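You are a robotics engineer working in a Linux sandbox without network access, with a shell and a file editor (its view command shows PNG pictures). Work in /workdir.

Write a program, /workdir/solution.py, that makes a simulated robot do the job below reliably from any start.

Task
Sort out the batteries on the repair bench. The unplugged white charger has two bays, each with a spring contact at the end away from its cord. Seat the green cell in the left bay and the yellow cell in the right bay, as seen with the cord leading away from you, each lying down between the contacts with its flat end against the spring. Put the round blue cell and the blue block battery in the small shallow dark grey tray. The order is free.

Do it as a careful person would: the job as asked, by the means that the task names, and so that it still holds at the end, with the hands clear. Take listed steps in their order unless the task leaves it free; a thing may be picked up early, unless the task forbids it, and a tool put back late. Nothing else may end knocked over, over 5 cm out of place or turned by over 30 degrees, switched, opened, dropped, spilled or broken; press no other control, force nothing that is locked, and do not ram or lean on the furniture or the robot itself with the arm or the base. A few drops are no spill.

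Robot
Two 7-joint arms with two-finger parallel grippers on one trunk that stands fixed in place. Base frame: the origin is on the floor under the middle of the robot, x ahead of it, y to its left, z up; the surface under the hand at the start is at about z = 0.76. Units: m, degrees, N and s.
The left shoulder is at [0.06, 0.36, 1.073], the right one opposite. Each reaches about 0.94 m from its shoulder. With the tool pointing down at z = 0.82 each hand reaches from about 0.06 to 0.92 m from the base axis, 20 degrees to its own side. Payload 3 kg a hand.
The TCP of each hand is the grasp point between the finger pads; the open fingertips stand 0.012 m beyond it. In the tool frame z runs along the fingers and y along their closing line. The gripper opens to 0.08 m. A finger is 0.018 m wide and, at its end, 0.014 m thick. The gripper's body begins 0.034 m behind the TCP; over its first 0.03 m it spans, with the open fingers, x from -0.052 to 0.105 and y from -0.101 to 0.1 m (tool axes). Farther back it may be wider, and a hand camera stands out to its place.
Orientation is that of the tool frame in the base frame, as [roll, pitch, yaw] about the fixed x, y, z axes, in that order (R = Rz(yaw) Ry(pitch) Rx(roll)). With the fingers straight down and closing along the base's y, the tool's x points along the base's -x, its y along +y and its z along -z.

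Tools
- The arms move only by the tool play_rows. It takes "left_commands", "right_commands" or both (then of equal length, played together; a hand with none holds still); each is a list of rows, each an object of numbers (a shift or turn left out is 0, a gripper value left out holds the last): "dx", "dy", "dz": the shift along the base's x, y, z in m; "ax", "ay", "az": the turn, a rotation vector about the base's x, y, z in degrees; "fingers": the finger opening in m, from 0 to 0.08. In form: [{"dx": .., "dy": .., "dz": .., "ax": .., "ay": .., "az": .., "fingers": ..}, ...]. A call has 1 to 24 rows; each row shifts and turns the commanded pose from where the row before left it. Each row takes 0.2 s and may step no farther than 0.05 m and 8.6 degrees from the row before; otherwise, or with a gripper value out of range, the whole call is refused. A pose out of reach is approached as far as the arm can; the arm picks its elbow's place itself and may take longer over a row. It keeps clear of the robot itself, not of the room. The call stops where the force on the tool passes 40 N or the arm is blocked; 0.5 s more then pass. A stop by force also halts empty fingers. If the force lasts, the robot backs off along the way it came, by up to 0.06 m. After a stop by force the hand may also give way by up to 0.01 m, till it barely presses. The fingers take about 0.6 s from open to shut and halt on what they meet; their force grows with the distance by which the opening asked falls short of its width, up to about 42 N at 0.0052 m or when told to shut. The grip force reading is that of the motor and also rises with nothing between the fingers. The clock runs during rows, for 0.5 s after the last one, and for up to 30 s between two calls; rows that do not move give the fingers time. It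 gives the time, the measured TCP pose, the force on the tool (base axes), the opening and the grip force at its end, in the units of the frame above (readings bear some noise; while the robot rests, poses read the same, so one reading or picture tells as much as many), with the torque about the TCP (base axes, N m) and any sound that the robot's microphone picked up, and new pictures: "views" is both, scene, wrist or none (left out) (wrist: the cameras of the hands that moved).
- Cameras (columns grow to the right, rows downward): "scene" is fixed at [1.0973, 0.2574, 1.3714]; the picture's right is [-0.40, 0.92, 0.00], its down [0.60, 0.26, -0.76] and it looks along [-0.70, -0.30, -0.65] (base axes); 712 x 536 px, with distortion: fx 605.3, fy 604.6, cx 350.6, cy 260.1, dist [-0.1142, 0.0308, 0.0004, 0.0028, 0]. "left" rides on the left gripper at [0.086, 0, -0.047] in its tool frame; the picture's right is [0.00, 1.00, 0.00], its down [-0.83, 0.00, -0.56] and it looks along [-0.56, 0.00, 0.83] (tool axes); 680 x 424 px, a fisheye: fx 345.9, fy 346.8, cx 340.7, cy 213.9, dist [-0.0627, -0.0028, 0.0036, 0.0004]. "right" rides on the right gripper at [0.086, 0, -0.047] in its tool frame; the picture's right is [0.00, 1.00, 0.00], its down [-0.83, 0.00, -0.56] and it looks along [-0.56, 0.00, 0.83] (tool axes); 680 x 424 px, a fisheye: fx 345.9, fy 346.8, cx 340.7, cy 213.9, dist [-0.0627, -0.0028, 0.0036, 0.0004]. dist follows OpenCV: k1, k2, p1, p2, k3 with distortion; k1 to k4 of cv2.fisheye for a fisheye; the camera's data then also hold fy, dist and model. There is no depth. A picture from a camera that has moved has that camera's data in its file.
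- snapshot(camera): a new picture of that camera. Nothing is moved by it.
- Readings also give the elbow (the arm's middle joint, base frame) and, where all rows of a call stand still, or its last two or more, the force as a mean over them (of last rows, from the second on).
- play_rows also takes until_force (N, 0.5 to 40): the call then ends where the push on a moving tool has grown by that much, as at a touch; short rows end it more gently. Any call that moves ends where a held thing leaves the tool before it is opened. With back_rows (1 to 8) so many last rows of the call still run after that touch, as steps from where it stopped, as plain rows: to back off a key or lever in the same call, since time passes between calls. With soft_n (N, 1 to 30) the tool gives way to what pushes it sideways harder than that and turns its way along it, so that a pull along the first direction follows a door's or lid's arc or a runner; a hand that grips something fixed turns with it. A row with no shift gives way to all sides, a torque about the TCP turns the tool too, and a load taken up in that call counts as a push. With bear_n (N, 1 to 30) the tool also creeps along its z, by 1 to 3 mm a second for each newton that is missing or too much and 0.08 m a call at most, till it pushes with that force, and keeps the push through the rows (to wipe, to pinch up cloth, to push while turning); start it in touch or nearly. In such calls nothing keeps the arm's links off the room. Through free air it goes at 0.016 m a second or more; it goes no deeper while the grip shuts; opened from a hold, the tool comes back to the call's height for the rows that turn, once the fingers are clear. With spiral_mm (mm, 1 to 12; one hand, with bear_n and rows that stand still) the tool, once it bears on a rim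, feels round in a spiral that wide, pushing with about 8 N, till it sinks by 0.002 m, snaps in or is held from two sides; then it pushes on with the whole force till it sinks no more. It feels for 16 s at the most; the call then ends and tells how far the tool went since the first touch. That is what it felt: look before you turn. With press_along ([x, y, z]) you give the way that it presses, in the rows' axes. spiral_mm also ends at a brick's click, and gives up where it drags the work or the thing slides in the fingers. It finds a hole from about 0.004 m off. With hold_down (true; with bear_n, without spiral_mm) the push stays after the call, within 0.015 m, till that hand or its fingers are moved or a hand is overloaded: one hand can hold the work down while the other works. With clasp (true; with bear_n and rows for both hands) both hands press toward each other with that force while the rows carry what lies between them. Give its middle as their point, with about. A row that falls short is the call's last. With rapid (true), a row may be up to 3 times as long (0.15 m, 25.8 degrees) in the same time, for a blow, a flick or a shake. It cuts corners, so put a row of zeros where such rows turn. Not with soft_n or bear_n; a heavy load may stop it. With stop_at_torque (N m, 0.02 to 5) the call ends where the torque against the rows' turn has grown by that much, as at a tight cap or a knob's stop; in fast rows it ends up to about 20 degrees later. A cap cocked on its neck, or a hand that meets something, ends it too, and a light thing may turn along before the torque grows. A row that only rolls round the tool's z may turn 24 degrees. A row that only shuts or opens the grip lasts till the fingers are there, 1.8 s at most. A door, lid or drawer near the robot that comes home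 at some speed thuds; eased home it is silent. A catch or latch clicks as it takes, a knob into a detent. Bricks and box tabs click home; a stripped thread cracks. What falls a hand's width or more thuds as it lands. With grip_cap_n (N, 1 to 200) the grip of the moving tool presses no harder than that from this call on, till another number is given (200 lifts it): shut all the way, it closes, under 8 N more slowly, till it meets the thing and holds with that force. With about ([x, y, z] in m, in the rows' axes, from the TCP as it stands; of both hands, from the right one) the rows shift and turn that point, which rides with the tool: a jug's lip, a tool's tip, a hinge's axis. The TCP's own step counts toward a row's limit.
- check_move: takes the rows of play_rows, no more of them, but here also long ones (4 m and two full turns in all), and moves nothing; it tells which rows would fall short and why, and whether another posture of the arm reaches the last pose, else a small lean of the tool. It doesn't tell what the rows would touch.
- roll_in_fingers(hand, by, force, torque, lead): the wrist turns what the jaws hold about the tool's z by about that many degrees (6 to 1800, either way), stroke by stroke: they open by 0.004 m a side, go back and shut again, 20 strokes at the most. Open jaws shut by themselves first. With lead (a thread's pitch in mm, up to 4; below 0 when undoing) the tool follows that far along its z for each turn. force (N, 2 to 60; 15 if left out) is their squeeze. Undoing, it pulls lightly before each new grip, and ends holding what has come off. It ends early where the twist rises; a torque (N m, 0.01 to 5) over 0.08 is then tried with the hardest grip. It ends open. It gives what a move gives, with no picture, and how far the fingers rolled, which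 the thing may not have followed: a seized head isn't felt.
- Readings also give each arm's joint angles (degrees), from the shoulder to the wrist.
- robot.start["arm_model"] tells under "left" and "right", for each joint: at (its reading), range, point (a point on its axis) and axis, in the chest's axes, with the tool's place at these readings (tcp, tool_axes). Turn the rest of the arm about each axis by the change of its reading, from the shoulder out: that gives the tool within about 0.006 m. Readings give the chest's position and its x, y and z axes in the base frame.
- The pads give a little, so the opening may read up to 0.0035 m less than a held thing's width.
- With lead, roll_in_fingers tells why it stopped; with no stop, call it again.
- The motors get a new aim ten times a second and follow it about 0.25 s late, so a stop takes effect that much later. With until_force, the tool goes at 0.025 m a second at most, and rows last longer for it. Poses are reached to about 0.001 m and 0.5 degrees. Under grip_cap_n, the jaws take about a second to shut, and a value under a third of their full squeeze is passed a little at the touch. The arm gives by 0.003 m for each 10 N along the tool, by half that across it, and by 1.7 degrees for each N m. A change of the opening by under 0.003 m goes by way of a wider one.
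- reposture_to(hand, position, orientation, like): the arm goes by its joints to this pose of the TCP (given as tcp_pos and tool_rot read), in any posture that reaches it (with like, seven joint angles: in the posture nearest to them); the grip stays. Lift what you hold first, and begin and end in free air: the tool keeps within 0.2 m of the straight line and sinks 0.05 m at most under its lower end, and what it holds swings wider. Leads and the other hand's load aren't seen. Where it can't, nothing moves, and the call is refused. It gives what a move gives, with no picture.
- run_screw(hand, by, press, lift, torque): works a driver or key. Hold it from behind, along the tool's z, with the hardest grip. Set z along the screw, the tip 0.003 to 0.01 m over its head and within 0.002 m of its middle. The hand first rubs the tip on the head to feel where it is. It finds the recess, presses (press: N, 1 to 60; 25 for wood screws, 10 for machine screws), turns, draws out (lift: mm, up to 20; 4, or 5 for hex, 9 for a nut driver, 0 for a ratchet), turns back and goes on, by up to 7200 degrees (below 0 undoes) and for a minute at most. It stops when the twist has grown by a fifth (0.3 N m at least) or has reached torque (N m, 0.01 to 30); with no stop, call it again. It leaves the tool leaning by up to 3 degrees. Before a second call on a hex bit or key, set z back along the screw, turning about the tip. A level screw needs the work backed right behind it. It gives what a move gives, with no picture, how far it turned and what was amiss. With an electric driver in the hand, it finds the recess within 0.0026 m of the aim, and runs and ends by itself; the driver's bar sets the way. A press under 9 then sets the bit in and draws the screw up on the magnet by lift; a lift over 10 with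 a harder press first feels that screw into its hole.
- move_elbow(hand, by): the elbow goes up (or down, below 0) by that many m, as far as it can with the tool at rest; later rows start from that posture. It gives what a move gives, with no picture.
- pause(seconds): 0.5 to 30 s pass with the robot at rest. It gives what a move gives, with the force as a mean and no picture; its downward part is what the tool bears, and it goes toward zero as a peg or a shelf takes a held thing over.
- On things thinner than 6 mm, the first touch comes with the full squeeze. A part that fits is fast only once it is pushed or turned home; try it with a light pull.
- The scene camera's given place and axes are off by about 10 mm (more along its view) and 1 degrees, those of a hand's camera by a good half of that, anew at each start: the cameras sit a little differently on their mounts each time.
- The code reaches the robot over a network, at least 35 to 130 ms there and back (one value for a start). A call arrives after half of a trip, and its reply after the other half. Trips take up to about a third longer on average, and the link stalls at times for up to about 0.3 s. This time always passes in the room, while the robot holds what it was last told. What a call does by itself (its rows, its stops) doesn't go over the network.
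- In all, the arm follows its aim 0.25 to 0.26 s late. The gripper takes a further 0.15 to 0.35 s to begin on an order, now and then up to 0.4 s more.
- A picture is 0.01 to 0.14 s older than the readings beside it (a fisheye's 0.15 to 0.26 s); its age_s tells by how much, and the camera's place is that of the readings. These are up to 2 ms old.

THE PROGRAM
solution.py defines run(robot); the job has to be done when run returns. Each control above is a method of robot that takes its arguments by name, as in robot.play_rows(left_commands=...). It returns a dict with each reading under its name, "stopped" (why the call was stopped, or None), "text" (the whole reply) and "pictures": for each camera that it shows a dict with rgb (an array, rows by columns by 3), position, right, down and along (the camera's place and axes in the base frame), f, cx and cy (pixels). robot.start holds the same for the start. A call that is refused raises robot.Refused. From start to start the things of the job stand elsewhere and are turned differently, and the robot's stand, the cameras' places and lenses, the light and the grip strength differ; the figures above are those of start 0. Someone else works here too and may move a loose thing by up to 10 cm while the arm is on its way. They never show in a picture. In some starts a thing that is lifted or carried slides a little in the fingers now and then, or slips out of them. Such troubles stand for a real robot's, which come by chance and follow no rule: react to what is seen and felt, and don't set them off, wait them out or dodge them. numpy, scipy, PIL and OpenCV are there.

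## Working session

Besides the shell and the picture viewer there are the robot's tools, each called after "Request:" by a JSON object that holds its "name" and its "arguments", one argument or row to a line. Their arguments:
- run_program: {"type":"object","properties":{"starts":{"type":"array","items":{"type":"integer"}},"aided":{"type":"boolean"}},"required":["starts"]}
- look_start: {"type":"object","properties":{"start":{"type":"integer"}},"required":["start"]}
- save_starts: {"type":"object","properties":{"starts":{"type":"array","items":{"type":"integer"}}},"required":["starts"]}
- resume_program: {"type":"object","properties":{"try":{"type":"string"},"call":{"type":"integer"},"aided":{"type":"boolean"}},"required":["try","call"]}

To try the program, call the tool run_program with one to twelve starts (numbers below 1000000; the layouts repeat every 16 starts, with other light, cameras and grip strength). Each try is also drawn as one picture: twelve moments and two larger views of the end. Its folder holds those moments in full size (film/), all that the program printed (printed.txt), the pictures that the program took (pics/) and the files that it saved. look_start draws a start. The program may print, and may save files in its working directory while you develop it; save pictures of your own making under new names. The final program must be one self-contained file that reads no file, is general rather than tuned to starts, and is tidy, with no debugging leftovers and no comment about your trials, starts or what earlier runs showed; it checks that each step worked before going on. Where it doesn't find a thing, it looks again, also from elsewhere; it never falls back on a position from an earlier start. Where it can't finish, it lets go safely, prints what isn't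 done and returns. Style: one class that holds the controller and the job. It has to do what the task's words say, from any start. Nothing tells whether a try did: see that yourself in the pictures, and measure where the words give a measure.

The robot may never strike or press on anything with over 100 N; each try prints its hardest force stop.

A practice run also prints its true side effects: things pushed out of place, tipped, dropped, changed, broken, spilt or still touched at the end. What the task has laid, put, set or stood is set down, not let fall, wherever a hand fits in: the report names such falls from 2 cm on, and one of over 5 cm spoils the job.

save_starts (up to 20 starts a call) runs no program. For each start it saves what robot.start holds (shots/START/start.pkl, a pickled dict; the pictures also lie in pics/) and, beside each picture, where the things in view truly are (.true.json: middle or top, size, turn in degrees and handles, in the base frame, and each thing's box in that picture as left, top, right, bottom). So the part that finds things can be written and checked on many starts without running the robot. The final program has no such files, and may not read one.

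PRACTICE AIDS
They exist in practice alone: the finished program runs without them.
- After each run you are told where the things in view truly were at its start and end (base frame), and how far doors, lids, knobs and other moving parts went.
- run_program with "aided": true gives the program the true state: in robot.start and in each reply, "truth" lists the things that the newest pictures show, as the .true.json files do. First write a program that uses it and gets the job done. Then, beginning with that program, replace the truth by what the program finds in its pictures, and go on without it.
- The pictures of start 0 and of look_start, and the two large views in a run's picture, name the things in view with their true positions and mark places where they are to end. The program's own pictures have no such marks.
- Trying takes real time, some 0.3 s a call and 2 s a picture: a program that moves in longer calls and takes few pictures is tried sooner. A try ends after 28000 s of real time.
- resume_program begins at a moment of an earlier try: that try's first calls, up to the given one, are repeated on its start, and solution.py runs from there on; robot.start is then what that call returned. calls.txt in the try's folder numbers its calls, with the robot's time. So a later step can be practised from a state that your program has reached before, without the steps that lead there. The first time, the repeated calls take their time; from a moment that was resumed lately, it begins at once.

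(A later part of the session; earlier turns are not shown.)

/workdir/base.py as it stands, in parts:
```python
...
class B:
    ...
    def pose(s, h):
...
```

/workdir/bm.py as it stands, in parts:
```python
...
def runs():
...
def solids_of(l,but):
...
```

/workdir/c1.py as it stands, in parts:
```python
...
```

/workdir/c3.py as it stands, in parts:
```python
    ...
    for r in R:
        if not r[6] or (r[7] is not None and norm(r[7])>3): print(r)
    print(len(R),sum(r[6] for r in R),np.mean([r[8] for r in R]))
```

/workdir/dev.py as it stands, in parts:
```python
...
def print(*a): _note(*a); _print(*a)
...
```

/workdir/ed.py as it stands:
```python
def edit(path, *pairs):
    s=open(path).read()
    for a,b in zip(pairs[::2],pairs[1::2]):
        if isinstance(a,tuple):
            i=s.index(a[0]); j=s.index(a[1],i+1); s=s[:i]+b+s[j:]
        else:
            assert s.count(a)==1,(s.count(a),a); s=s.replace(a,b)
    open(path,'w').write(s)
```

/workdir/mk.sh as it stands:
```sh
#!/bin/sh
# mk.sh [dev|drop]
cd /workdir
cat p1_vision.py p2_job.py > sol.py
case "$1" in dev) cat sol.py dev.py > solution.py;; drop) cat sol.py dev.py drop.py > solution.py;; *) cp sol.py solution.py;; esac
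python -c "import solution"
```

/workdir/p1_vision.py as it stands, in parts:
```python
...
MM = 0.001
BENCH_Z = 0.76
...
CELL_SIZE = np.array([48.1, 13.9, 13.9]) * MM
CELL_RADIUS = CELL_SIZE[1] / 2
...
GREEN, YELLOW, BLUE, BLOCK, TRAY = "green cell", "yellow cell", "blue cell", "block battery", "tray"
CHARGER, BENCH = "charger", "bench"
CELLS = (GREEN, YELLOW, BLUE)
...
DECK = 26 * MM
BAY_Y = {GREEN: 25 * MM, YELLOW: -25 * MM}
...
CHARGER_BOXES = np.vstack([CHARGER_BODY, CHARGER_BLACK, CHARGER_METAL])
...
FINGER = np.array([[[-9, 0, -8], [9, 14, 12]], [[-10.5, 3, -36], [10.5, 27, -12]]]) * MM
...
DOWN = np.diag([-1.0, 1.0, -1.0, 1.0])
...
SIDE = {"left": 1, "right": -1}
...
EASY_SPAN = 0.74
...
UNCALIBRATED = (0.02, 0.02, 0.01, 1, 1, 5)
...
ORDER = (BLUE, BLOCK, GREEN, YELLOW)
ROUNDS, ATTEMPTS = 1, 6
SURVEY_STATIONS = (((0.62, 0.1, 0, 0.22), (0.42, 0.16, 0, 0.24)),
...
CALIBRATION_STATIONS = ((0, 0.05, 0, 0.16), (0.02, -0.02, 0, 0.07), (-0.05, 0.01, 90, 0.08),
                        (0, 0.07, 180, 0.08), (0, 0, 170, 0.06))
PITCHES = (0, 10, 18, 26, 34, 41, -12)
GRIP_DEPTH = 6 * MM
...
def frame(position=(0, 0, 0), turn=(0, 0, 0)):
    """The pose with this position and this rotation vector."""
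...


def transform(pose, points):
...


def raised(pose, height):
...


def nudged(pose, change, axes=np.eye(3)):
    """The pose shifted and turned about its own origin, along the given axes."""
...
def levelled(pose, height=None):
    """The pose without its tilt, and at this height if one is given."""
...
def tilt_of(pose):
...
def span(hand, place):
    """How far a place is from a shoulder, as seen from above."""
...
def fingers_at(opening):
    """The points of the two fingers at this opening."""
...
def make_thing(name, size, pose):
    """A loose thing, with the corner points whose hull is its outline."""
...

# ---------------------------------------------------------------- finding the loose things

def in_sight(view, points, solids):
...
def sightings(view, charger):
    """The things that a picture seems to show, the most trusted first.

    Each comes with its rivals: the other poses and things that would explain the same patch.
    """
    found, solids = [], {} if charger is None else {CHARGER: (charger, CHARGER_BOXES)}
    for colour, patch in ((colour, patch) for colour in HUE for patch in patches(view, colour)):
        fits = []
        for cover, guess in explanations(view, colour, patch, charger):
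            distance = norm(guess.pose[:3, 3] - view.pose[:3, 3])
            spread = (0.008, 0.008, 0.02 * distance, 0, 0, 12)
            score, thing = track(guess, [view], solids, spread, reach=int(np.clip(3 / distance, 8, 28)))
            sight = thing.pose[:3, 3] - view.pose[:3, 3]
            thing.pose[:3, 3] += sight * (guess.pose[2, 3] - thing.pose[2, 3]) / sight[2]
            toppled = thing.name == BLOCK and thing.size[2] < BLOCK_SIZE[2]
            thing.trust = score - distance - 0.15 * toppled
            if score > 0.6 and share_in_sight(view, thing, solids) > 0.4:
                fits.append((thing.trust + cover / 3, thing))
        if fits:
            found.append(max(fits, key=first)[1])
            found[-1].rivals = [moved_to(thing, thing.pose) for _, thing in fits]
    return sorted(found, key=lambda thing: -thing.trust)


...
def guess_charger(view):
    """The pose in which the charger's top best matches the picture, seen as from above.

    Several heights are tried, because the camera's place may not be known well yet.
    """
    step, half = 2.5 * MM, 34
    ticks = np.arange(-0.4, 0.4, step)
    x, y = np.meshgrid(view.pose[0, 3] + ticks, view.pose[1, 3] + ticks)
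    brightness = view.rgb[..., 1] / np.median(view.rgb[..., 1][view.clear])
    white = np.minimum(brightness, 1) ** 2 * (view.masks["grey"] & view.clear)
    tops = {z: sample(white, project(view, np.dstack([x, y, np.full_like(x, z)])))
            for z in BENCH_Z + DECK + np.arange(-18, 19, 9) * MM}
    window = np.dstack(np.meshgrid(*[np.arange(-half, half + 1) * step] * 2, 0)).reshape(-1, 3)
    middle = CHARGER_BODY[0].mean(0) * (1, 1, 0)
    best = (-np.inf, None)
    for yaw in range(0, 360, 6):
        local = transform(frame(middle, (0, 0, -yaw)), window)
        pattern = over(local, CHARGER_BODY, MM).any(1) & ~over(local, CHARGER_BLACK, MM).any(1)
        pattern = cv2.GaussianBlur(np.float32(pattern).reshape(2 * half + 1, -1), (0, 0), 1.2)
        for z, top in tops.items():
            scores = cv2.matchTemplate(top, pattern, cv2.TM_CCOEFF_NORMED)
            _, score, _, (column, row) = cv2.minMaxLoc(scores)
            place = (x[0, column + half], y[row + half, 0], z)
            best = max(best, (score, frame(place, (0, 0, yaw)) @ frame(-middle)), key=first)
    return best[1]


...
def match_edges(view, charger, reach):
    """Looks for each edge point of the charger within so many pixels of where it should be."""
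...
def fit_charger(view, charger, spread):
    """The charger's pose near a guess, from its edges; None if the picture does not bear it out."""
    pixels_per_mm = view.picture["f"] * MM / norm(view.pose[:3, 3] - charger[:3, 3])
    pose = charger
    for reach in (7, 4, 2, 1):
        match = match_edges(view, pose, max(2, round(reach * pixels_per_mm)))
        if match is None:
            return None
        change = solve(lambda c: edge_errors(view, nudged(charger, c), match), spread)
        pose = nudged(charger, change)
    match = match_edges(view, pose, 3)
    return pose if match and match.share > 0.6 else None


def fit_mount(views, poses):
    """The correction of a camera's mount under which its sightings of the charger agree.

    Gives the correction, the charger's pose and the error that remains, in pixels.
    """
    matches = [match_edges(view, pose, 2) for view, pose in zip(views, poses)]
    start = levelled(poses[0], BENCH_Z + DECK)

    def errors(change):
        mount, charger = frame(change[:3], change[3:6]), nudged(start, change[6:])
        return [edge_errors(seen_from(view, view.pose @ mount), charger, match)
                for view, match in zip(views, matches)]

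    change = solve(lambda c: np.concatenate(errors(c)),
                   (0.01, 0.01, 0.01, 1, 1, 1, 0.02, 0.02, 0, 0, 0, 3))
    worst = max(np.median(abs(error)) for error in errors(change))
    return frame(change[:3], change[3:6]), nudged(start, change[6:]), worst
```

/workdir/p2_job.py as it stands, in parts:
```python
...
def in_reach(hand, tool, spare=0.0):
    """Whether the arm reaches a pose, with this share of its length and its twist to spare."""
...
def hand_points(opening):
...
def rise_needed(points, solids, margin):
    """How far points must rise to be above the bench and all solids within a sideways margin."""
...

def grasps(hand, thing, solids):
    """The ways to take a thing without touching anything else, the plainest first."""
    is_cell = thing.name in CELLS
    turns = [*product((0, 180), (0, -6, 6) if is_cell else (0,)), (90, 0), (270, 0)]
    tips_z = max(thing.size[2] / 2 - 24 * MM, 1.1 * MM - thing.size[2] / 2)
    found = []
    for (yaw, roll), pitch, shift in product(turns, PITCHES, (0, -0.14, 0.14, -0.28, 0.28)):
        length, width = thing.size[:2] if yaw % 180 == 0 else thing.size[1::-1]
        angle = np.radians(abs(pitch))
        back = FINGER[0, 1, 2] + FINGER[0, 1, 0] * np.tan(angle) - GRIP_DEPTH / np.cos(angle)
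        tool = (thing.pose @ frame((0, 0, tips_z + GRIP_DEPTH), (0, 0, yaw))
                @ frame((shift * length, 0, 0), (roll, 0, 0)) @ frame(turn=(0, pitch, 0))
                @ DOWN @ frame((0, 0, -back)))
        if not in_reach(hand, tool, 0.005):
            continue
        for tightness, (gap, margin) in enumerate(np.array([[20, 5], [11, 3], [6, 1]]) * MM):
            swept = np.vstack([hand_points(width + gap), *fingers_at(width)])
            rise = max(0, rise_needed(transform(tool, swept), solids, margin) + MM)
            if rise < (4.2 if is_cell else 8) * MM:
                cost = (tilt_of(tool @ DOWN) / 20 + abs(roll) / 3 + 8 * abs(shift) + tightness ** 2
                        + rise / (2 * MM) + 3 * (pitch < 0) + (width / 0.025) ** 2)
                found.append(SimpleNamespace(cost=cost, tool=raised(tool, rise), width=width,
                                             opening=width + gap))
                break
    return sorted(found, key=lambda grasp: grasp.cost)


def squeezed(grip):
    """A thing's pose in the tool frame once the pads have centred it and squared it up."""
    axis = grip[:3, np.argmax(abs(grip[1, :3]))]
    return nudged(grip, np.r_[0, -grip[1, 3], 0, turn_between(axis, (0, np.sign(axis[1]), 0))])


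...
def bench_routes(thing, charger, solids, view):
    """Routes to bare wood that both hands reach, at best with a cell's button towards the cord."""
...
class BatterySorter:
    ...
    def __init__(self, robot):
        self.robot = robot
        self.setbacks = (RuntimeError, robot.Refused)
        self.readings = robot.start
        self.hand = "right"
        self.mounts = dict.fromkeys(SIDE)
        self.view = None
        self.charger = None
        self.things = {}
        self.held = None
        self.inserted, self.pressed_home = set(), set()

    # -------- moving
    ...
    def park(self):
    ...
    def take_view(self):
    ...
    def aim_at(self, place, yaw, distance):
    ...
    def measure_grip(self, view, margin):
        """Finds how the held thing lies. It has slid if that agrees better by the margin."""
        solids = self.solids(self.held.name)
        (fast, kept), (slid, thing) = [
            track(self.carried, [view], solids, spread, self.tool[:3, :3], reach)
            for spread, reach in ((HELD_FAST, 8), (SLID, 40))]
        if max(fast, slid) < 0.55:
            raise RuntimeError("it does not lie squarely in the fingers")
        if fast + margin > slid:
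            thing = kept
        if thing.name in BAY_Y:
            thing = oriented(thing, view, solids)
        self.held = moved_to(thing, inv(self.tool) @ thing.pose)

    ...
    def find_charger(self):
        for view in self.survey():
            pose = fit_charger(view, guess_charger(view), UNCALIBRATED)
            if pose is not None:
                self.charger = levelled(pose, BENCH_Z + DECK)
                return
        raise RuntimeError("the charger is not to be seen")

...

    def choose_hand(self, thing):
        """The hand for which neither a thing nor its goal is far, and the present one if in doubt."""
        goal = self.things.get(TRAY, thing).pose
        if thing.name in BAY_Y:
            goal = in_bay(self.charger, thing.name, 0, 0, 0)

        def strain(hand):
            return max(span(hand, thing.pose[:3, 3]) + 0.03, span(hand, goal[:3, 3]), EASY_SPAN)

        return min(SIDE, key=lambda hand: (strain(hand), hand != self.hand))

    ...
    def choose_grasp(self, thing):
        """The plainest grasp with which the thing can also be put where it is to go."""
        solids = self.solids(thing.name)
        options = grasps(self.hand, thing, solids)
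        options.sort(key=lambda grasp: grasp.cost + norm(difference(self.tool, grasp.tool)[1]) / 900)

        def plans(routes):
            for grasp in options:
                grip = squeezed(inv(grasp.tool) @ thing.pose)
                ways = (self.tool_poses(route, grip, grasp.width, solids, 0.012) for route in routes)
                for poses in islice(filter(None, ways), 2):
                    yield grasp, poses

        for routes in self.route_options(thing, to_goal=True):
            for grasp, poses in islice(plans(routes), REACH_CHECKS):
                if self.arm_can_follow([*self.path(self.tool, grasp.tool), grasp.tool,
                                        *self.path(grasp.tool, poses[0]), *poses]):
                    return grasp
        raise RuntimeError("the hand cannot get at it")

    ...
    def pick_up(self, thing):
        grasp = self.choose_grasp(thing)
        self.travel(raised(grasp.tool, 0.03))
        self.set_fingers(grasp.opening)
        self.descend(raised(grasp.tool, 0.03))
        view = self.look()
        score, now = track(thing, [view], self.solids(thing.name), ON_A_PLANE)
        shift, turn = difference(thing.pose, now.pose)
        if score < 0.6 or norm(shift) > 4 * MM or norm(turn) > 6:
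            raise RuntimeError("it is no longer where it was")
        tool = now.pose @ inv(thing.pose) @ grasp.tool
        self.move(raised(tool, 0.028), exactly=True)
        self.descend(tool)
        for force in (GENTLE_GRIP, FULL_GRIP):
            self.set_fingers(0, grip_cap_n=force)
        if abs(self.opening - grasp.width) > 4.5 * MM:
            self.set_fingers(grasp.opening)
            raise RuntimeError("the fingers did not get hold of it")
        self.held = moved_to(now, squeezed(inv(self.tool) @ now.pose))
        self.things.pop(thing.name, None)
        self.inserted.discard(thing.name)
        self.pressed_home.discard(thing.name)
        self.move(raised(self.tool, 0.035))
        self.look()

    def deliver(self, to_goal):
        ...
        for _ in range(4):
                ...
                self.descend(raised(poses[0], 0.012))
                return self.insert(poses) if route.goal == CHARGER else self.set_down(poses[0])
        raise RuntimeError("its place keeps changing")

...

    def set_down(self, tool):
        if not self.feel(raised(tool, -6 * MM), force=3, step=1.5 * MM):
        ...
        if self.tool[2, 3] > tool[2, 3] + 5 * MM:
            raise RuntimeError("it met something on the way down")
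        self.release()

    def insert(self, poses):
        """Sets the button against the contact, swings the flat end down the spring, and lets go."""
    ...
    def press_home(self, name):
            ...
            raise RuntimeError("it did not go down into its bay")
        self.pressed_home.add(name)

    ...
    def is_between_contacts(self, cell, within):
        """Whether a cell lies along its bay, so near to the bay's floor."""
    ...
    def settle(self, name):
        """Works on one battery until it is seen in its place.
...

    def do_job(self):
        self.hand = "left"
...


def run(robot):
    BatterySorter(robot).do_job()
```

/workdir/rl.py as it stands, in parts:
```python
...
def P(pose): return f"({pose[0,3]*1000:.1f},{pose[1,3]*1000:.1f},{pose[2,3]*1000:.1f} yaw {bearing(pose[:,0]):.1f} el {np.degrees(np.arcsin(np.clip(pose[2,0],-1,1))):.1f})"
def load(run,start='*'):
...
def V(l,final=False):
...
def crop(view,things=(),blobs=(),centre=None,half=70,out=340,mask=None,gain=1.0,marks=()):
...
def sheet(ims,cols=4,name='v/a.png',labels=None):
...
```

```bash
cd /workdir && python - <<'E'
from ed import edit
edit('p1_vision.py','''            scores = cv2.matchTemplate(top, pattern, cv2.TM_CCOEFF_NORMED)
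            _, score, _, (column, row) = cv2.minMaxLoc(scores)
            place = (x[0, column + half], y[row + half, 0], z)
            best = max(best, (score, frame(place, (0, 0, yaw)) @ frame(-middle)), key=first)
''','''            error, _, (column, row), _ = cv2.minMaxLoc(cv2.matchTemplate(top, pattern, cv2.TM_SQDIFF))
            place = (x[0, column + half], y[row + half, 0], z)
            best = min(best, (error, frame(place, (0, 0, yaw)) @ frame(-middle)), key=first)
''','best = (-np.inf, None)','best = (np.inf, None)')
edit('c3.py','print(r)','print(*r[:8],r[9])')
E
./mk.sh dev; OMP_NUM_THREADS=1 python c3.py | tail -30
```

```text
12/14 0 0 right survey (772.0,42.5,804.0 yaw 0.0 el 0.0) True [-32.8 -13.   19.9] (798.5,50.6,792.5 yaw 0.0 el -0.2)
501 501 0.608665122331338
```

```bash
cd /workdir && cat > c4.py <<'E'
from rl import *
from c1 import over as ov
L=load(12,14); v=V(L[0]); g=guess_charger(v); p=fit_charger(v,g,UNCALIBRATED); print(P(g),P(p),match_edges(v,p,3).share,len(match_edges(v,p,3).points))
sheet([cv2.resize(ov(v,x)[200:424,300:600],None,fx=2.4,fy=2.4,interpolation=cv2.INTER_CUBIC) for x in (None,p)],2)
E
python c4.py
```

```text
(772.0,42.5,804.0 yaw 0.0 el 0.0) (765.8,37.5,812.5 yaw -5.1 el 10.7) 0.7663551401869159 166
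```

View /workdir/v/a.png

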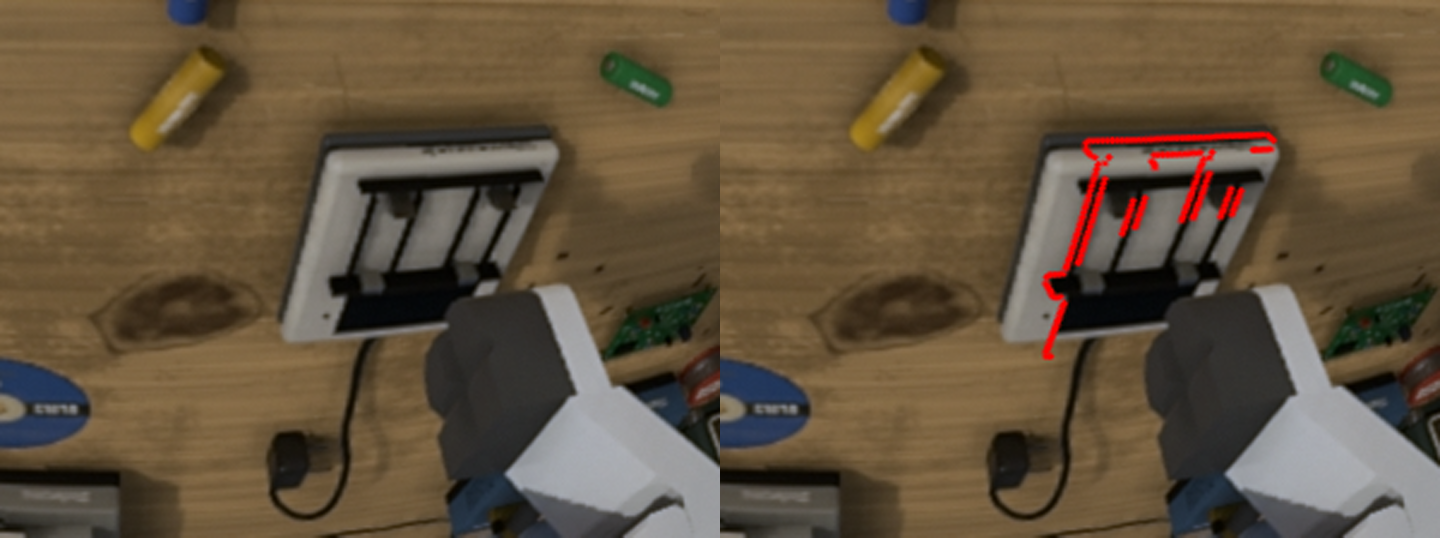

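```bash
cd /workdir && python - <<'E'
from ed import edit
edit('p1_vision.py',
'''    return pose if match and match.share > 0.6 else None
''','''    return pose if match and match.share > 0.6 and tilt_of(pose) < 3.5 else None
''',
("def fit_mount(views, poses):","    def errors(change):"),'''def fit_mount(views):
    """The correction of a camera's mount under which its sightings of the charger agree.

    Gives the correction, the charger's pose and the error that remains in each view, in pixels.
    """
    matches = [match_edges(view, view.charger, 3) for view in views]
    start = levelled(views[-1].charger, BENCH_Z + DECK)

''',
'''    worst = max(np.median(abs(error)) for error in errors(change))
    return frame(change[:3], change[3:6]), nudged(start, change[6:]), worst
''','''    remains = [np.median(abs(error)) for error in errors(change)]
    return frame(change[:3], change[3:6]), nudged(start, change[6:]), remains
''',
'''            sight = thing.pose[:3, 3] - view.pose[:3, 3]
            thing.pose[:3, 3] += sight * (guess.pose[2, 3] - thing.pose[2, 3]) / sight[2]
''','''            thing.pose = along_sight(view, thing.pose, guess.pose[2, 3])
''',
'''# ---------------------------------------------------------------- finding the loose things
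''','''def along_sight(view, pose, height):
    """The pose, moved along the line of sight until it is at this height."""
    sight = pose[:3, 3] - view.pose[:3, 3]
    return frame(sight * (height - pose[2, 3]) / sight[2]) @ pose


# ---------------------------------------------------------------- finding the loose things
''',
'''                        (0, 0.07, 180, 0.08), (0, 0, 170, 0.06))
''','''                        (0, 0.07, 180, 0.08), (0, 0, 170, 0.06), (-0.02, 0.02, 130, 0.11),
                        (0, 0.03, 50, 0.1), (0.02, 0.02, 0, 0.11))
CALIBRATION_VIEWS = 5
''')
edit('p2_job.py',("                self.charger = levelled(pose, BENCH_Z + DECK)","    def choose_hand"),'''                self.charger = levelled(along_sight(view, pose, BENCH_Z + DECK))
                return
        raise RuntimeError("the charger is not to be seen")

    def calibrate(self):
        """Finds how the camera sits on the hand from several pictures of the charger."""
        side, views = SIDE[self.hand], []
        for x, y, yaw, distance in CALIBRATION_STATIONS:
            self.aim_at(transform(self.charger, (x, y * side, 0)), -yaw * side, distance)
            view = self.take_view()
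            view.charger = fit_charger(view, guess_charger(view), UNCALIBRATED)
            if view.charger is not None:
                views.append(view)
            if len(views) == CALIBRATION_VIEWS:
                mount, charger, errors = fit_mount(views)
                if max(errors) < 0.6:
                    self.mounts[self.hand], self.charger = mount, charger
                    return
                del views[np.argmax(errors)]
        self.charger = None
        raise RuntimeError("the pictures of the charger disagree")

''')
E
./mk.sh dev
cat > c5.py <<'E'
from bm import *
import multiprocessing as mp
cv2.setNumThreads(1)
def job(a):
    tag,ls=a; views=[]
    for l in ls:
        v=V(l); v.charger=fit_charger(v,guess_charger(v),UNCALIBRATED)
        if v.charger is not None: views.append(v)
    m,c,e=fit_mount(views)
    old=ls[0]['final_mount']
    return f"{tag} {ls[0]['hand'][0]} n{len(views)} {np.round(m[:3,3]*1000,1)} d {np.round(norm((m-old)[:3,3])*1000,2) if old is not None else None} {P(c)} err {max(e):.2f} share {min(match_edges(v,v.charger,3).share for v in views):.2f}"
if __name__=='__main__':
    J=[]
    for tag,L in runs():
        for h in SIDE:
            ls=[l for l in L if 'calibrate' in l['where'] and l['hand']==h]
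            if ls: J.append((tag,ls[-5:]))
    with mp.Pool(2) as pool: print('\n'.join(pool.map(job,J)))
E
OMP_NUM_THREADS=1 python c5.py | tail -40
cat > g1.py <<'E'
from bm import *
L=load(13,21); l=L[62]; thing=l['things'][GREEN]; print(P(thing.pose),thing.votes,l['hand'])
solids=solids_of(l,GREEN)
for hand in SIDE:
    G=grasps(hand,thing,solids); print(hand,len(G),[round(g.cost,1) for g in G[:5]], len(grasps(hand,thing,{})))
print(len(bench_routes(thing,l['charger'],solids,V(L[61]))),{n:P(t.pose) for n,t in l['things'].items()})
sheet([crop(V(L[i]),[thing],half=110,out=600) for i in (60,61)],2)
E
python g1.py
```

```text
8/0 l n5 [ 1.6  0.  -2.3] d 0.05 (757.9,-50.1,786.0 yaw 0.2 el 0.0) err 0.25 share 0.98
8/0 r n5 [ 3.3  1.5 -2.6] d 0.02 (757.9,-50.1,786.0 yaw 0.0 el 0.0) err 0.31 share 0.99
10/0 l n5 [ 1.4 -0.3 -2.4] d 0.03 (757.9,-50.1,786.0 yaw 0.1 el 0.0) err 0.38 share 0.99
10/0 r n5 [ 3.4  1.1 -2.7] d 0.04 (757.8,-50.1,786.0 yaw 0.1 el 0.0) err 0.41 share 0.99
10/5 l n5 [0.8 6.3 5.1] d 0.02 (806.8,50.2,786.0 yaw 0.1 el 0.0) err 0.25 share 0.95
10/5 r n5 [0.7 2.3 2. ] d 0.11 (806.7,50.1,786.0 yaw 0.0 el 0.0) err 0.25 share 0.88
11/12 l n5 [1.3 0.9 5. ] d 0.01 (807.3,-51.0,786.0 yaw 0.0 el 0.0) err 0.27 share 0.89
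11/12 r n5 [ 5.9  2.4 -2.4] d 0.3 (807.0,-51.1,786.0 yaw 0.0 el 0.0) err 0.23 share 0.94
11/2 l n5 [ 1.6 -0.1  4.7] d 0.03 (757.5,-0.9,786.0 yaw -0.1 el 0.0) err 0.32 share 0.92
11/2 r n5 [ 1.3 -0.6 -5.5] d 0.01 (757.4,-0.9,786.0 yaw 0.1 el 0.0) err 0.33 share 0.98
11/3 l n5 [ 0.1 -0.9 -6.9] d 0.02 (708.0,49.4,786.0 yaw 0.2 el 0.0) err 0.32 share 0.97
11/3 r n5 [-1.4 -5.7  3.6] d 0.05 (707.7,49.1,786.0 yaw 0.1 el 0.0) err 0.30 share 0.95
11/8 l n5 [-1.5  1.3  5.8] d 0.04 (807.1,0.4,786.0 yaw -0.0 el 0.0) err 0.30 share 0.96
11/8 r n5 [-2.3  1.2  8.1] d 0.04 (807.3,0.4,786.0 yaw -0.0 el 0.0) err 0.30 share 0.94
12/10 l n5 [-2.3 -1.1  1.1] d 0.04 (807.1,-0.5,786.0 yaw -0.1 el 0.0) err 0.27 share 0.96
12/10 r n5 [-4.6  1.6 -0.9] d 0.03 (807.1,-0.3,786.0 yaw 0.1 el 0.0) err 0.29 share 0.94
12/14 l n5 [-0.7 -1.   1. ] d 0.02 (807.3,49.5,786.0 yaw 0.1 el 0.0) err 0.31 share 0.97
12/14 r n5 [-0.7  2.6 10.1] d 0.15 (807.0,49.3,786.0 yaw 0.1 el 0.0) err 0.34 share 0.86
12/24 l n5 [ 0.9 -0.6 -3.4] d 0.01 (806.8,0.1,786.0 yaw 0.2 el 0.0) err 0.23 share 0.99
12/24 r n5 [ 4.3 -1.6  0.3] d 0.04 (806.6,0.1,786.0 yaw -0.2 el 0.0) err 0.23 share 0.93
12/4 l n5 [  4.4  -3.2 -10. ] d 0.01 (707.0,-50.5,786.0 yaw -0.0 el 0.0) err 0.28 share 0.99
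12/4 r n5 [-8.3 -4.1 -0.6] d 0.01 (706.8,-50.4,786.0 yaw -0.1 el 0.0) err 0.45 share 0.98
13/21 l n5 [-6.4  1.7 -4.9] d 0.01 (807.4,49.3,786.0 yaw -0.1 el 0.0) err 0.30 share 0.86
13/21 r n4 [-2.8  0.5 -9.9] d None (807.2,49.2,786.0 yaw 0.0 el 0.0) err 0.32 share 0.86
13/6 l n5 [0.5 1.8 7.7] d 0.01 (707.5,-49.6,786.0 yaw 0.1 el 0.0) err 0.23 share 0.97
13/6 r n5 [ -3.9   0.7 -10. ] d None (707.6,-49.5,786.0 yaw 0.1 el 0.0) err 0.26 share 0.97
13/7 l n5 [ 2.9 -0.2 -7. ] d 0.06 (708.6,-0.5,786.0 yaw 0.3 el 0.0) err 0.25 share 0.98
13/7 r n5 [-1.3  1.9 -8.1] d 0.01 (708.3,-0.8,786.0 yaw -0.0 el 0.0) err 0.34 share 0.99
13/9 l n5 [-0.2  3.  -7.6] d 0.01 (707.5,0.6,786.0 yaw 0.2 el 0.0) err 0.28 share 0.96
13/9 r n5 [ 1.   1.7 -7.6] d 0.01 (707.8,0.7,786.0 yaw 0.0 el 0.0) err 0.33 share 0.98Traceback (most recent call last):
  File "/workdir/g1.py", line 2, in <module>
    L=load(13,21); l=L[62]; thing=l['things'][GREEN]; print(P(thing.pose),thing.votes,l['hand'])
                                  ~~~~~~~~~~~^^^^^^^
KeyError: 'green cell'
```

View /workdir/v/a.png

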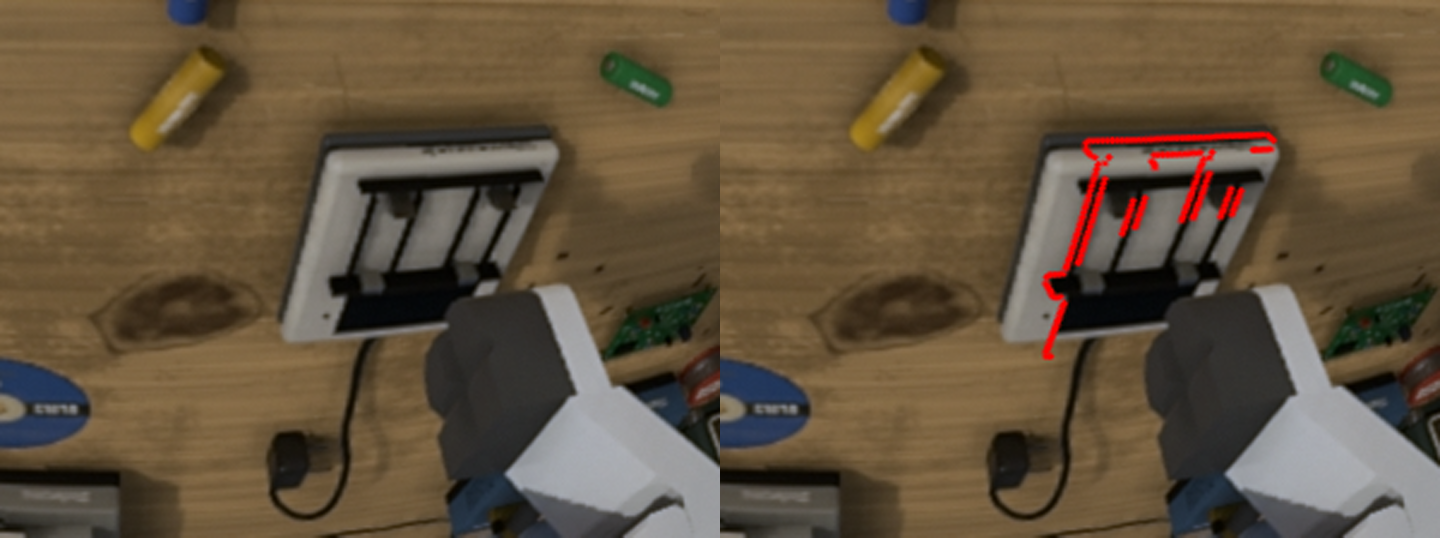

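```bash
cd /workdir && sed -i 's/if max(errors) < 0.6:/if max(errors) < 0.8:/' p2_job.py && ./mk.sh dev && cat > g1.py <<'E'
from bm import *
L=load(13,21); l=L[62]; thing=make_thing(GREEN,CELL_SIZE,frame((.8022,.0616,.7972),(0,0,118.9))@frame(turn=(0,-11.9,0))); print(P(thing.pose),thing.votes,l['hand'])
solids=solids_of(l,GREEN)
for hand in SIDE:
    G=grasps(hand,thing,solids); print(hand,len(G),[round(g.cost,1) for g in G[:5]], len(grasps(hand,thing,{})))
print(len(bench_routes(thing,l['charger'],solids,V(L[61]))),{n:P(t.pose) for n,t in l['things'].items()})
sheet([crop(V(L[i]),[thing],half=110,out=600) for i in (60,61)],2)
E
python g1.py
```

```text
(802.2,61.6,797.2 yaw 118.9 el 11.9) 0.0 left
left 0 [] 11
right 0 [] 13
262 {'tray': '(573.8,215.3,766.0 yaw 8.1 el 0.0)', 'blue cell': '(690.2,-62.2,767.0 yaw 96.0 el 0.0)', 'block battery': '(578.3,222.8,777.0 yaw 97.7 el 0.0)', 'yellow cell': '(758.4,-79.8,767.0 yaw -0.6 el 0.0)'}
```

View /workdir/v/a.png

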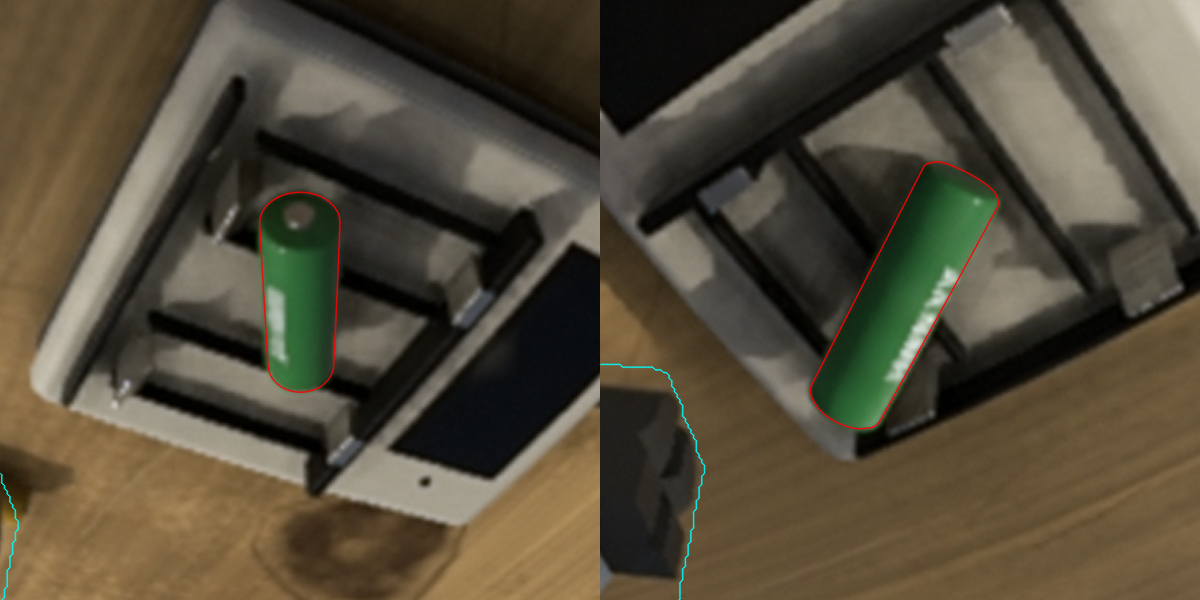

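```bash
cd /workdir && cat > g2.py <<'E'
from bm import *
import time
def rest_poses(n,seed=0):
    """cells settled on the charger's boxes: lowest centre over pitch"""
    rng=np.random.default_rng(seed); out=[]
    a=np.linspace(0,2*np.pi,24,endpoint=False)
    pts=np.array([(x,CELL_RADIUS*np.cos(t),CELL_RADIUS*np.sin(t)) for x in np.linspace(-.024,.024,49) for t in a])
    while len(out)<n:
        ch=frame((rng.choice([.708,.758,.808]),rng.choice([-.05,0,.05]),.786))
        x,y,yaw=rng.uniform(-.02,.07),rng.uniform(-.04,.04),rng.normal()*50
        best=None
        for pitch in range(-20,21,2):
            p=ch@frame((x,y,0),(0,0,yaw))@frame(turn=(0,pitch,0))
            r=rise_needed(transform(p,pts),{0:(ch,CHARGER_BOXES)},0)
            if best is None or r<best[0]: best=(r,raised(p,r))
        if best[0]<0.0135: out.append((ch,best[1]))
    return out
if __name__=='__main__':
    R={}; T=[]
    for ch,p in rest_poses(150):
        th=make_thing(GREEN,CELL_SIZE,p); s={CHARGER:(ch,CHARGER_BOXES)}
        near=min(SIDE,key=lambda h:span(h,p[:3,3])); t=time.process_time()
        n={h:len(grasps(h,th,s)) for h in SIDE}; T.append((time.process_time()-t)/2)
        R.setdefault((round(ch[0,3],2),(inv(ch)@p)[0,3]>0.03),[]).append((n[near]>0,max(n.values())>0))
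    for k in sorted(R): print(k,len(R[k]),np.mean(R[k],0).round(2))
    print(np.mean(T),max(T))
E
python g2.py
```

```text
(0.71, False) 22 [0.95 0.95]
(0.71, True) 24 [1. 1.]
(0.76, False) 20 [1. 1.]
(0.76, True) 32 [0.81 0.84]
(0.81, False) 16 [0.88 0.88]
(0.81, True) 36 [0.64 0.67]
0.09909470806333331 0.37482745400000006
```

```bash
cd /workdir && cat > g3.py <<'E'
from g2 import *
def grasps2(hand, thing, solids, rolls, skews, pitches, shifts):
    is_cell = thing.name in CELLS
    turns = [*product((0, 180), rolls, skews), (90, 0,0), (270, 0,0)]
    tips_z = max(thing.size[2] / 2 - 24 * MM, 1.1 * MM - thing.size[2] / 2)
    found = []
    for (yaw, roll,skew), pitch, shift in product(turns, pitches, shifts):
        length, width = thing.size[:2] if yaw % 180 == 0 else thing.size[1::-1]
        angle = np.radians(abs(pitch))
        back = FINGER[0, 1, 2] + FINGER[0, 1, 0] * np.tan(angle) - GRIP_DEPTH / np.cos(angle)
        tool = (thing.pose @ frame((0, 0, tips_z + GRIP_DEPTH), (0, 0, yaw))
                @ frame((shift * length, 0, 0), (roll, 0, skew)) @ frame(turn=(0, pitch, 0))
                @ DOWN @ frame((0, 0, -back)))
        if not in_reach(hand, tool, 0.005):
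            continue
        gap,margin=6*MM+abs(skew)*0.4*MM,MM
        swept = np.vstack([hand_points(width + gap), *fingers_at(width)])
        rise = max(0, rise_needed(transform(tool, swept), solids, margin) + MM)
        if rise < 4.2* MM: return True
    return False
D=rest_poses(200)
S=(0, -0.14, 0.14, -0.28, 0.28)
for a in [((0,-6,6),(0,),PITCHES,S),((0,-6,6,-10,10),(0,),PITCHES,S),((0,-6,6),(0,),PITCHES+(-24,50),S),((0,-6,6),(0,-20,20),PITCHES,S),((0,-6,6),(0,-20,20),PITCHES+(-24,50),S),((0,-6,6),(0,-20,20),PITCHES+(-24,50),S+(.4,-.4)),((0,-6,6),(0,),PITCHES+(-24,50),S+(.4,-.4))]:
    R={}
    for ch,p in D:
        th=make_thing(GREEN,CELL_SIZE,p); s={CHARGER:(ch,CHARGER_BOXES)}
        near=min(SIDE,key=lambda h:span(h,p[:3,3]))
        n={h:grasps2(h,th,s,*a) for h in SIDE}
        R.setdefault((round(ch[0,3],2),(inv(ch)@p)[0,3]>0.03),[]).append((n[near]>0,max(n.values())>0))
    print([len(x) for x in a],*[np.mean(R[k],0).round(2) for k in sorted(R)])
E
python g3.py
```

```text
[3, 1, 7, 5] [0.96 0.96] [1. 1.] [1. 1.] [0.83 0.85] [0.9 0.9] [0.67 0.69]
[5, 1, 7, 5] [0.96 0.96] [1. 1.] [1. 1.] [0.85 0.93] [0.93 0.93] [0.67 0.69]
[3, 1, 9, 5] [0.96 0.96] [1. 1.] [1. 1.] [0.88 0.95] [0.9 0.9] [0.69 0.76]
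[3, 3, 7, 5] [0.96 0.96] [1. 1.] [1. 1.] [1. 1.] [0.97 0.97] [0.78 0.8 ]
[3, 3, 9, 5] [0.96 0.96] [1. 1.] [1. 1.] [1. 1.] [0.97 0.97] [0.84 0.87]
[3, 3, 9, 7] [0.96 0.96] [1. 1.] [1. 1.] [1. 1.] [0.97 0.97] [0.89 0.91]
[3, 1, 9, 7] [0.96 0.96] [1. 1.] [1. 1.] [0.88 0.95] [0.9 0.9] [0.71 0.82]
```

```bash
cd /workdir && for f in runs/00[89]*/printed.txt runs/01[012]*/printed.txt runs/012*/log.txt; do [ -f $f ] && grep -B1 -A1 "slipped out" $f | cut -c1-130 | sed "s|^|${f:5:11} |"; done | grep -v -- '--' | head -60
```

```text
008_start0/    c 589 STOP stopped in row 7 (right hand): the held thing left the tool; the commanded pose is now the measured one
008_start0/ The green cell: it slipped out of the fingers.
008_start0/   [1007s v137 c599 r] inspect yellow cell (710.4,-180.1,767.1 yaw -0.1 el 0.0)
008_start0/   [1095s v147 c672 r]   route bench (580.0,0.0,767.1 yaw 0.1 el 0.0)
008_start0/ The yellow cell: it slipped out of the fingers.
008_start0/    c 674 EXTRA {'stopped in row 1 (right hand)': 'the held thing left the tool; the commanded pose is now the measured one'}
008_start0/    c 706 STOP stopped in row 9 (right hand): the held thing left the tool; the commanded pose is now the measured one
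008_start0/ The yellow cell: it slipped out of the fingers.
008_start0/ Not done: blue cell, block battery, green cell, yellow cell.
010_start0/    c 53 STOP stopped in row 9 (right hand): the held thing left the tool; the commanded pose is now the measured one
010_start0/ The blue cell: it slipped out of the fingers.
010_start0/   [85s v15 c63 r] inspect blue cell (623.0,-163.1,767.0 yaw 23.1 el 0.0) 0.92 q 13 28 12
012_start14 The blue cell: it does not lie squarely in the fingers.
012_start14 The blue cell: it slipped out of the fingers.
012_start14 The yellow cell: it slipped out of the fingers.
012_start14 All four batteries are in place.
012_start24 The green cell: it is no longer where it was.
012_start24 The green cell: it slipped out of the fingers.
012_start24 All four batteries are in place.
012_start14    c 86 EXTRA {'stops so far': '1, the hardest at 40 N'}
012_start14 The blue cell: it slipped out of the fingers.
012_start14    c 87 EXTRA {'stops so far': '1, the hardest at 40 N'}
012_start14    c 268 EXTRA {'stops so far': '1, the hardest at 40 N'}
012_start14 The yellow cell: it slipped out of the fingers.
012_start14    c 269 EXTRA {'stops so far': '1, the hardest at 40 N'}
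012_start24    c 201 STOP stopped in row 8 (left hand): the held thing left the tool; the commanded pose is now the measured one
012_start24 The green cell: it slipped out of the fingers.
012_start24   [317s v44 c211 l] inspect green cell (541.2,0.5,767.0 yaw 0.9 el 0.0) 0.97 votes 1.0 q 46 33 -13
```

```bash
cd /workdir && python - <<'E'
from ed import edit
edit('p1_vision.py','ROUNDS, ATTEMPTS = 1, 6','ROUNDS, ATTEMPTS = 4, 7',
'PITCHES = (0, 10, 18, 26, 34, 41, -12)','PITCHES = (-24, -12, 0, 10, 18, 26, 34, 41, 50)')
edit('p2_job.py',("def grasps(hand, thing, solids):","def squeezed"),'''def grasps(hand, thing, solids, skews):
    """The ways to take a thing without touching anything else. The plainest costs least."""
    is_cell = thing.name in CELLS
    turns = [*product((0, 180), (0, -6, 6) if is_cell else (0,), skews), (90, 0, 0), (270, 0, 0)]
    tips_z = max(thing.size[2] / 2 - 24 * MM, 1.1 * MM - thing.size[2] / 2)
    found = []
    for (yaw, roll, skew), pitch, shift in product(turns, PITCHES, (0, -0.14, 0.14, -0.28, 0.28)):
        length, width = thing.size[:2] if yaw % 180 == 0 else thing.size[1::-1]
        angle = np.radians(abs(pitch))
        back = FINGER[0, 1, 2] + FINGER[0, 1, 0] * np.tan(angle) - GRIP_DEPTH / np.cos(angle)
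        tool = (thing.pose @ frame((0, 0, tips_z + GRIP_DEPTH), (0, 0, yaw))
                @ frame((shift * length, 0, 0), (roll, 0, skew)) @ frame(turn=(0, pitch, 0))
                @ DOWN @ frame((0, 0, -back)))
        if not in_reach(hand, tool, 0.005):
            continue
        for tightness, (gap, margin) in enumerate(np.array([[20, 5], [11, 3], [6, 1]]) * MM):
            opening = width + gap + 0.4 * MM * abs(skew)
            swept = np.vstack([hand_points(opening), *fingers_at(width)])
            rise = max(0, rise_needed(transform(tool, swept), solids, margin) + MM)
            if rise < (4.2 if is_cell else 8) * MM:
                cost = (tilt_of(tool @ DOWN) / 20 + abs(roll) / 3 + 8 * abs(shift) + tightness ** 2
                        + rise / (2 * MM) + 3 * (not 0 <= pitch <= 45) + (width / 0.025) ** 2)
                found.append(SimpleNamespace(cost=cost, tool=raised(tool, rise), width=width,
                                             opening=opening))
                break
    return found


''',
'''        self.inserted, self.pressed_home = set(), set()
''','''        self.inserted, self.placed = set(), set()
        self.out_of_reach = None
''',
'''            return max(span(hand, thing.pose[:3, 3]) + 0.03, span(hand, goal[:3, 3]), EASY_SPAN)
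''','''            farthest = max(span(hand, thing.pose[:3, 3]) + 0.03, span(hand, goal[:3, 3]), EASY_SPAN)
            return farthest + 0.1 * ((hand, thing.name) == self.out_of_reach)
''',
'''        options = grasps(self.hand, thing, solids)
''','''        options = (grasps(self.hand, thing, solids, skews=(0,))
                   or grasps(self.hand, thing, solids, skews=(-20, 20)))
''',
'''                    return grasp
        raise''','''                    self.out_of_reach = None
                    return grasp
        self.out_of_reach = self.hand, thing.name
        raise''',
'self.pressed_home.discard(thing.name)','self.placed.discard(thing.name)',
'self.pressed_home.add(name)','self.placed.add(name)',
'''                return self.insert(poses) if route.goal == CHARGER else self.set_down(poses[0])
''','''                if route.goal == CHARGER:
                    self.insert(poses)
                else:
                    self.set_down(poses[0], route.goal)
                return
''',
'def set_down(self, tool):','def set_down(self, tool, goal):',
'''            raise RuntimeError("it met something on the way down")
''','''            raise RuntimeError("it met something on the way down")
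        if goal == TRAY:
            self.placed.add(self.held.name)
''',
'''        if thing.name in BAY_Y:
            return thing.name in self.pressed_home and self.is_between_contacts(thing, 9 * MM)
''','''        """Whether a thing is where it belongs, and was put there rather than fell there."""
        if thing.name not in self.placed:
            return False
        if thing.name in BAY_Y:
            return self.is_between_contacts(thing, 9 * MM)
''',
("    def do_job(self):","def run("),'''    def clear_away(self):
        """Takes both hands away from the bench."""
        for self.hand in SIDE:
            try:
                self.park()
            except self.setbacks as setback:
                print(f"While parking the {self.hand} hand: {setback}.")

    def do_job(self):
        self.clear_away()
        for _ in range(ROUNDS):
            results = {name: self.settle(name) for name in ORDER}
            if all(untouched for _, untouched in results.values()):
                break
        self.clear_away()
        undone = [name for name, (done, _) in results.items() if not done]
        print(f"Not done: {', '.join(undone)}." if undone else "All four batteries are in place.")


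''')
E
./mk.sh drop
```

```text
(no output)
```

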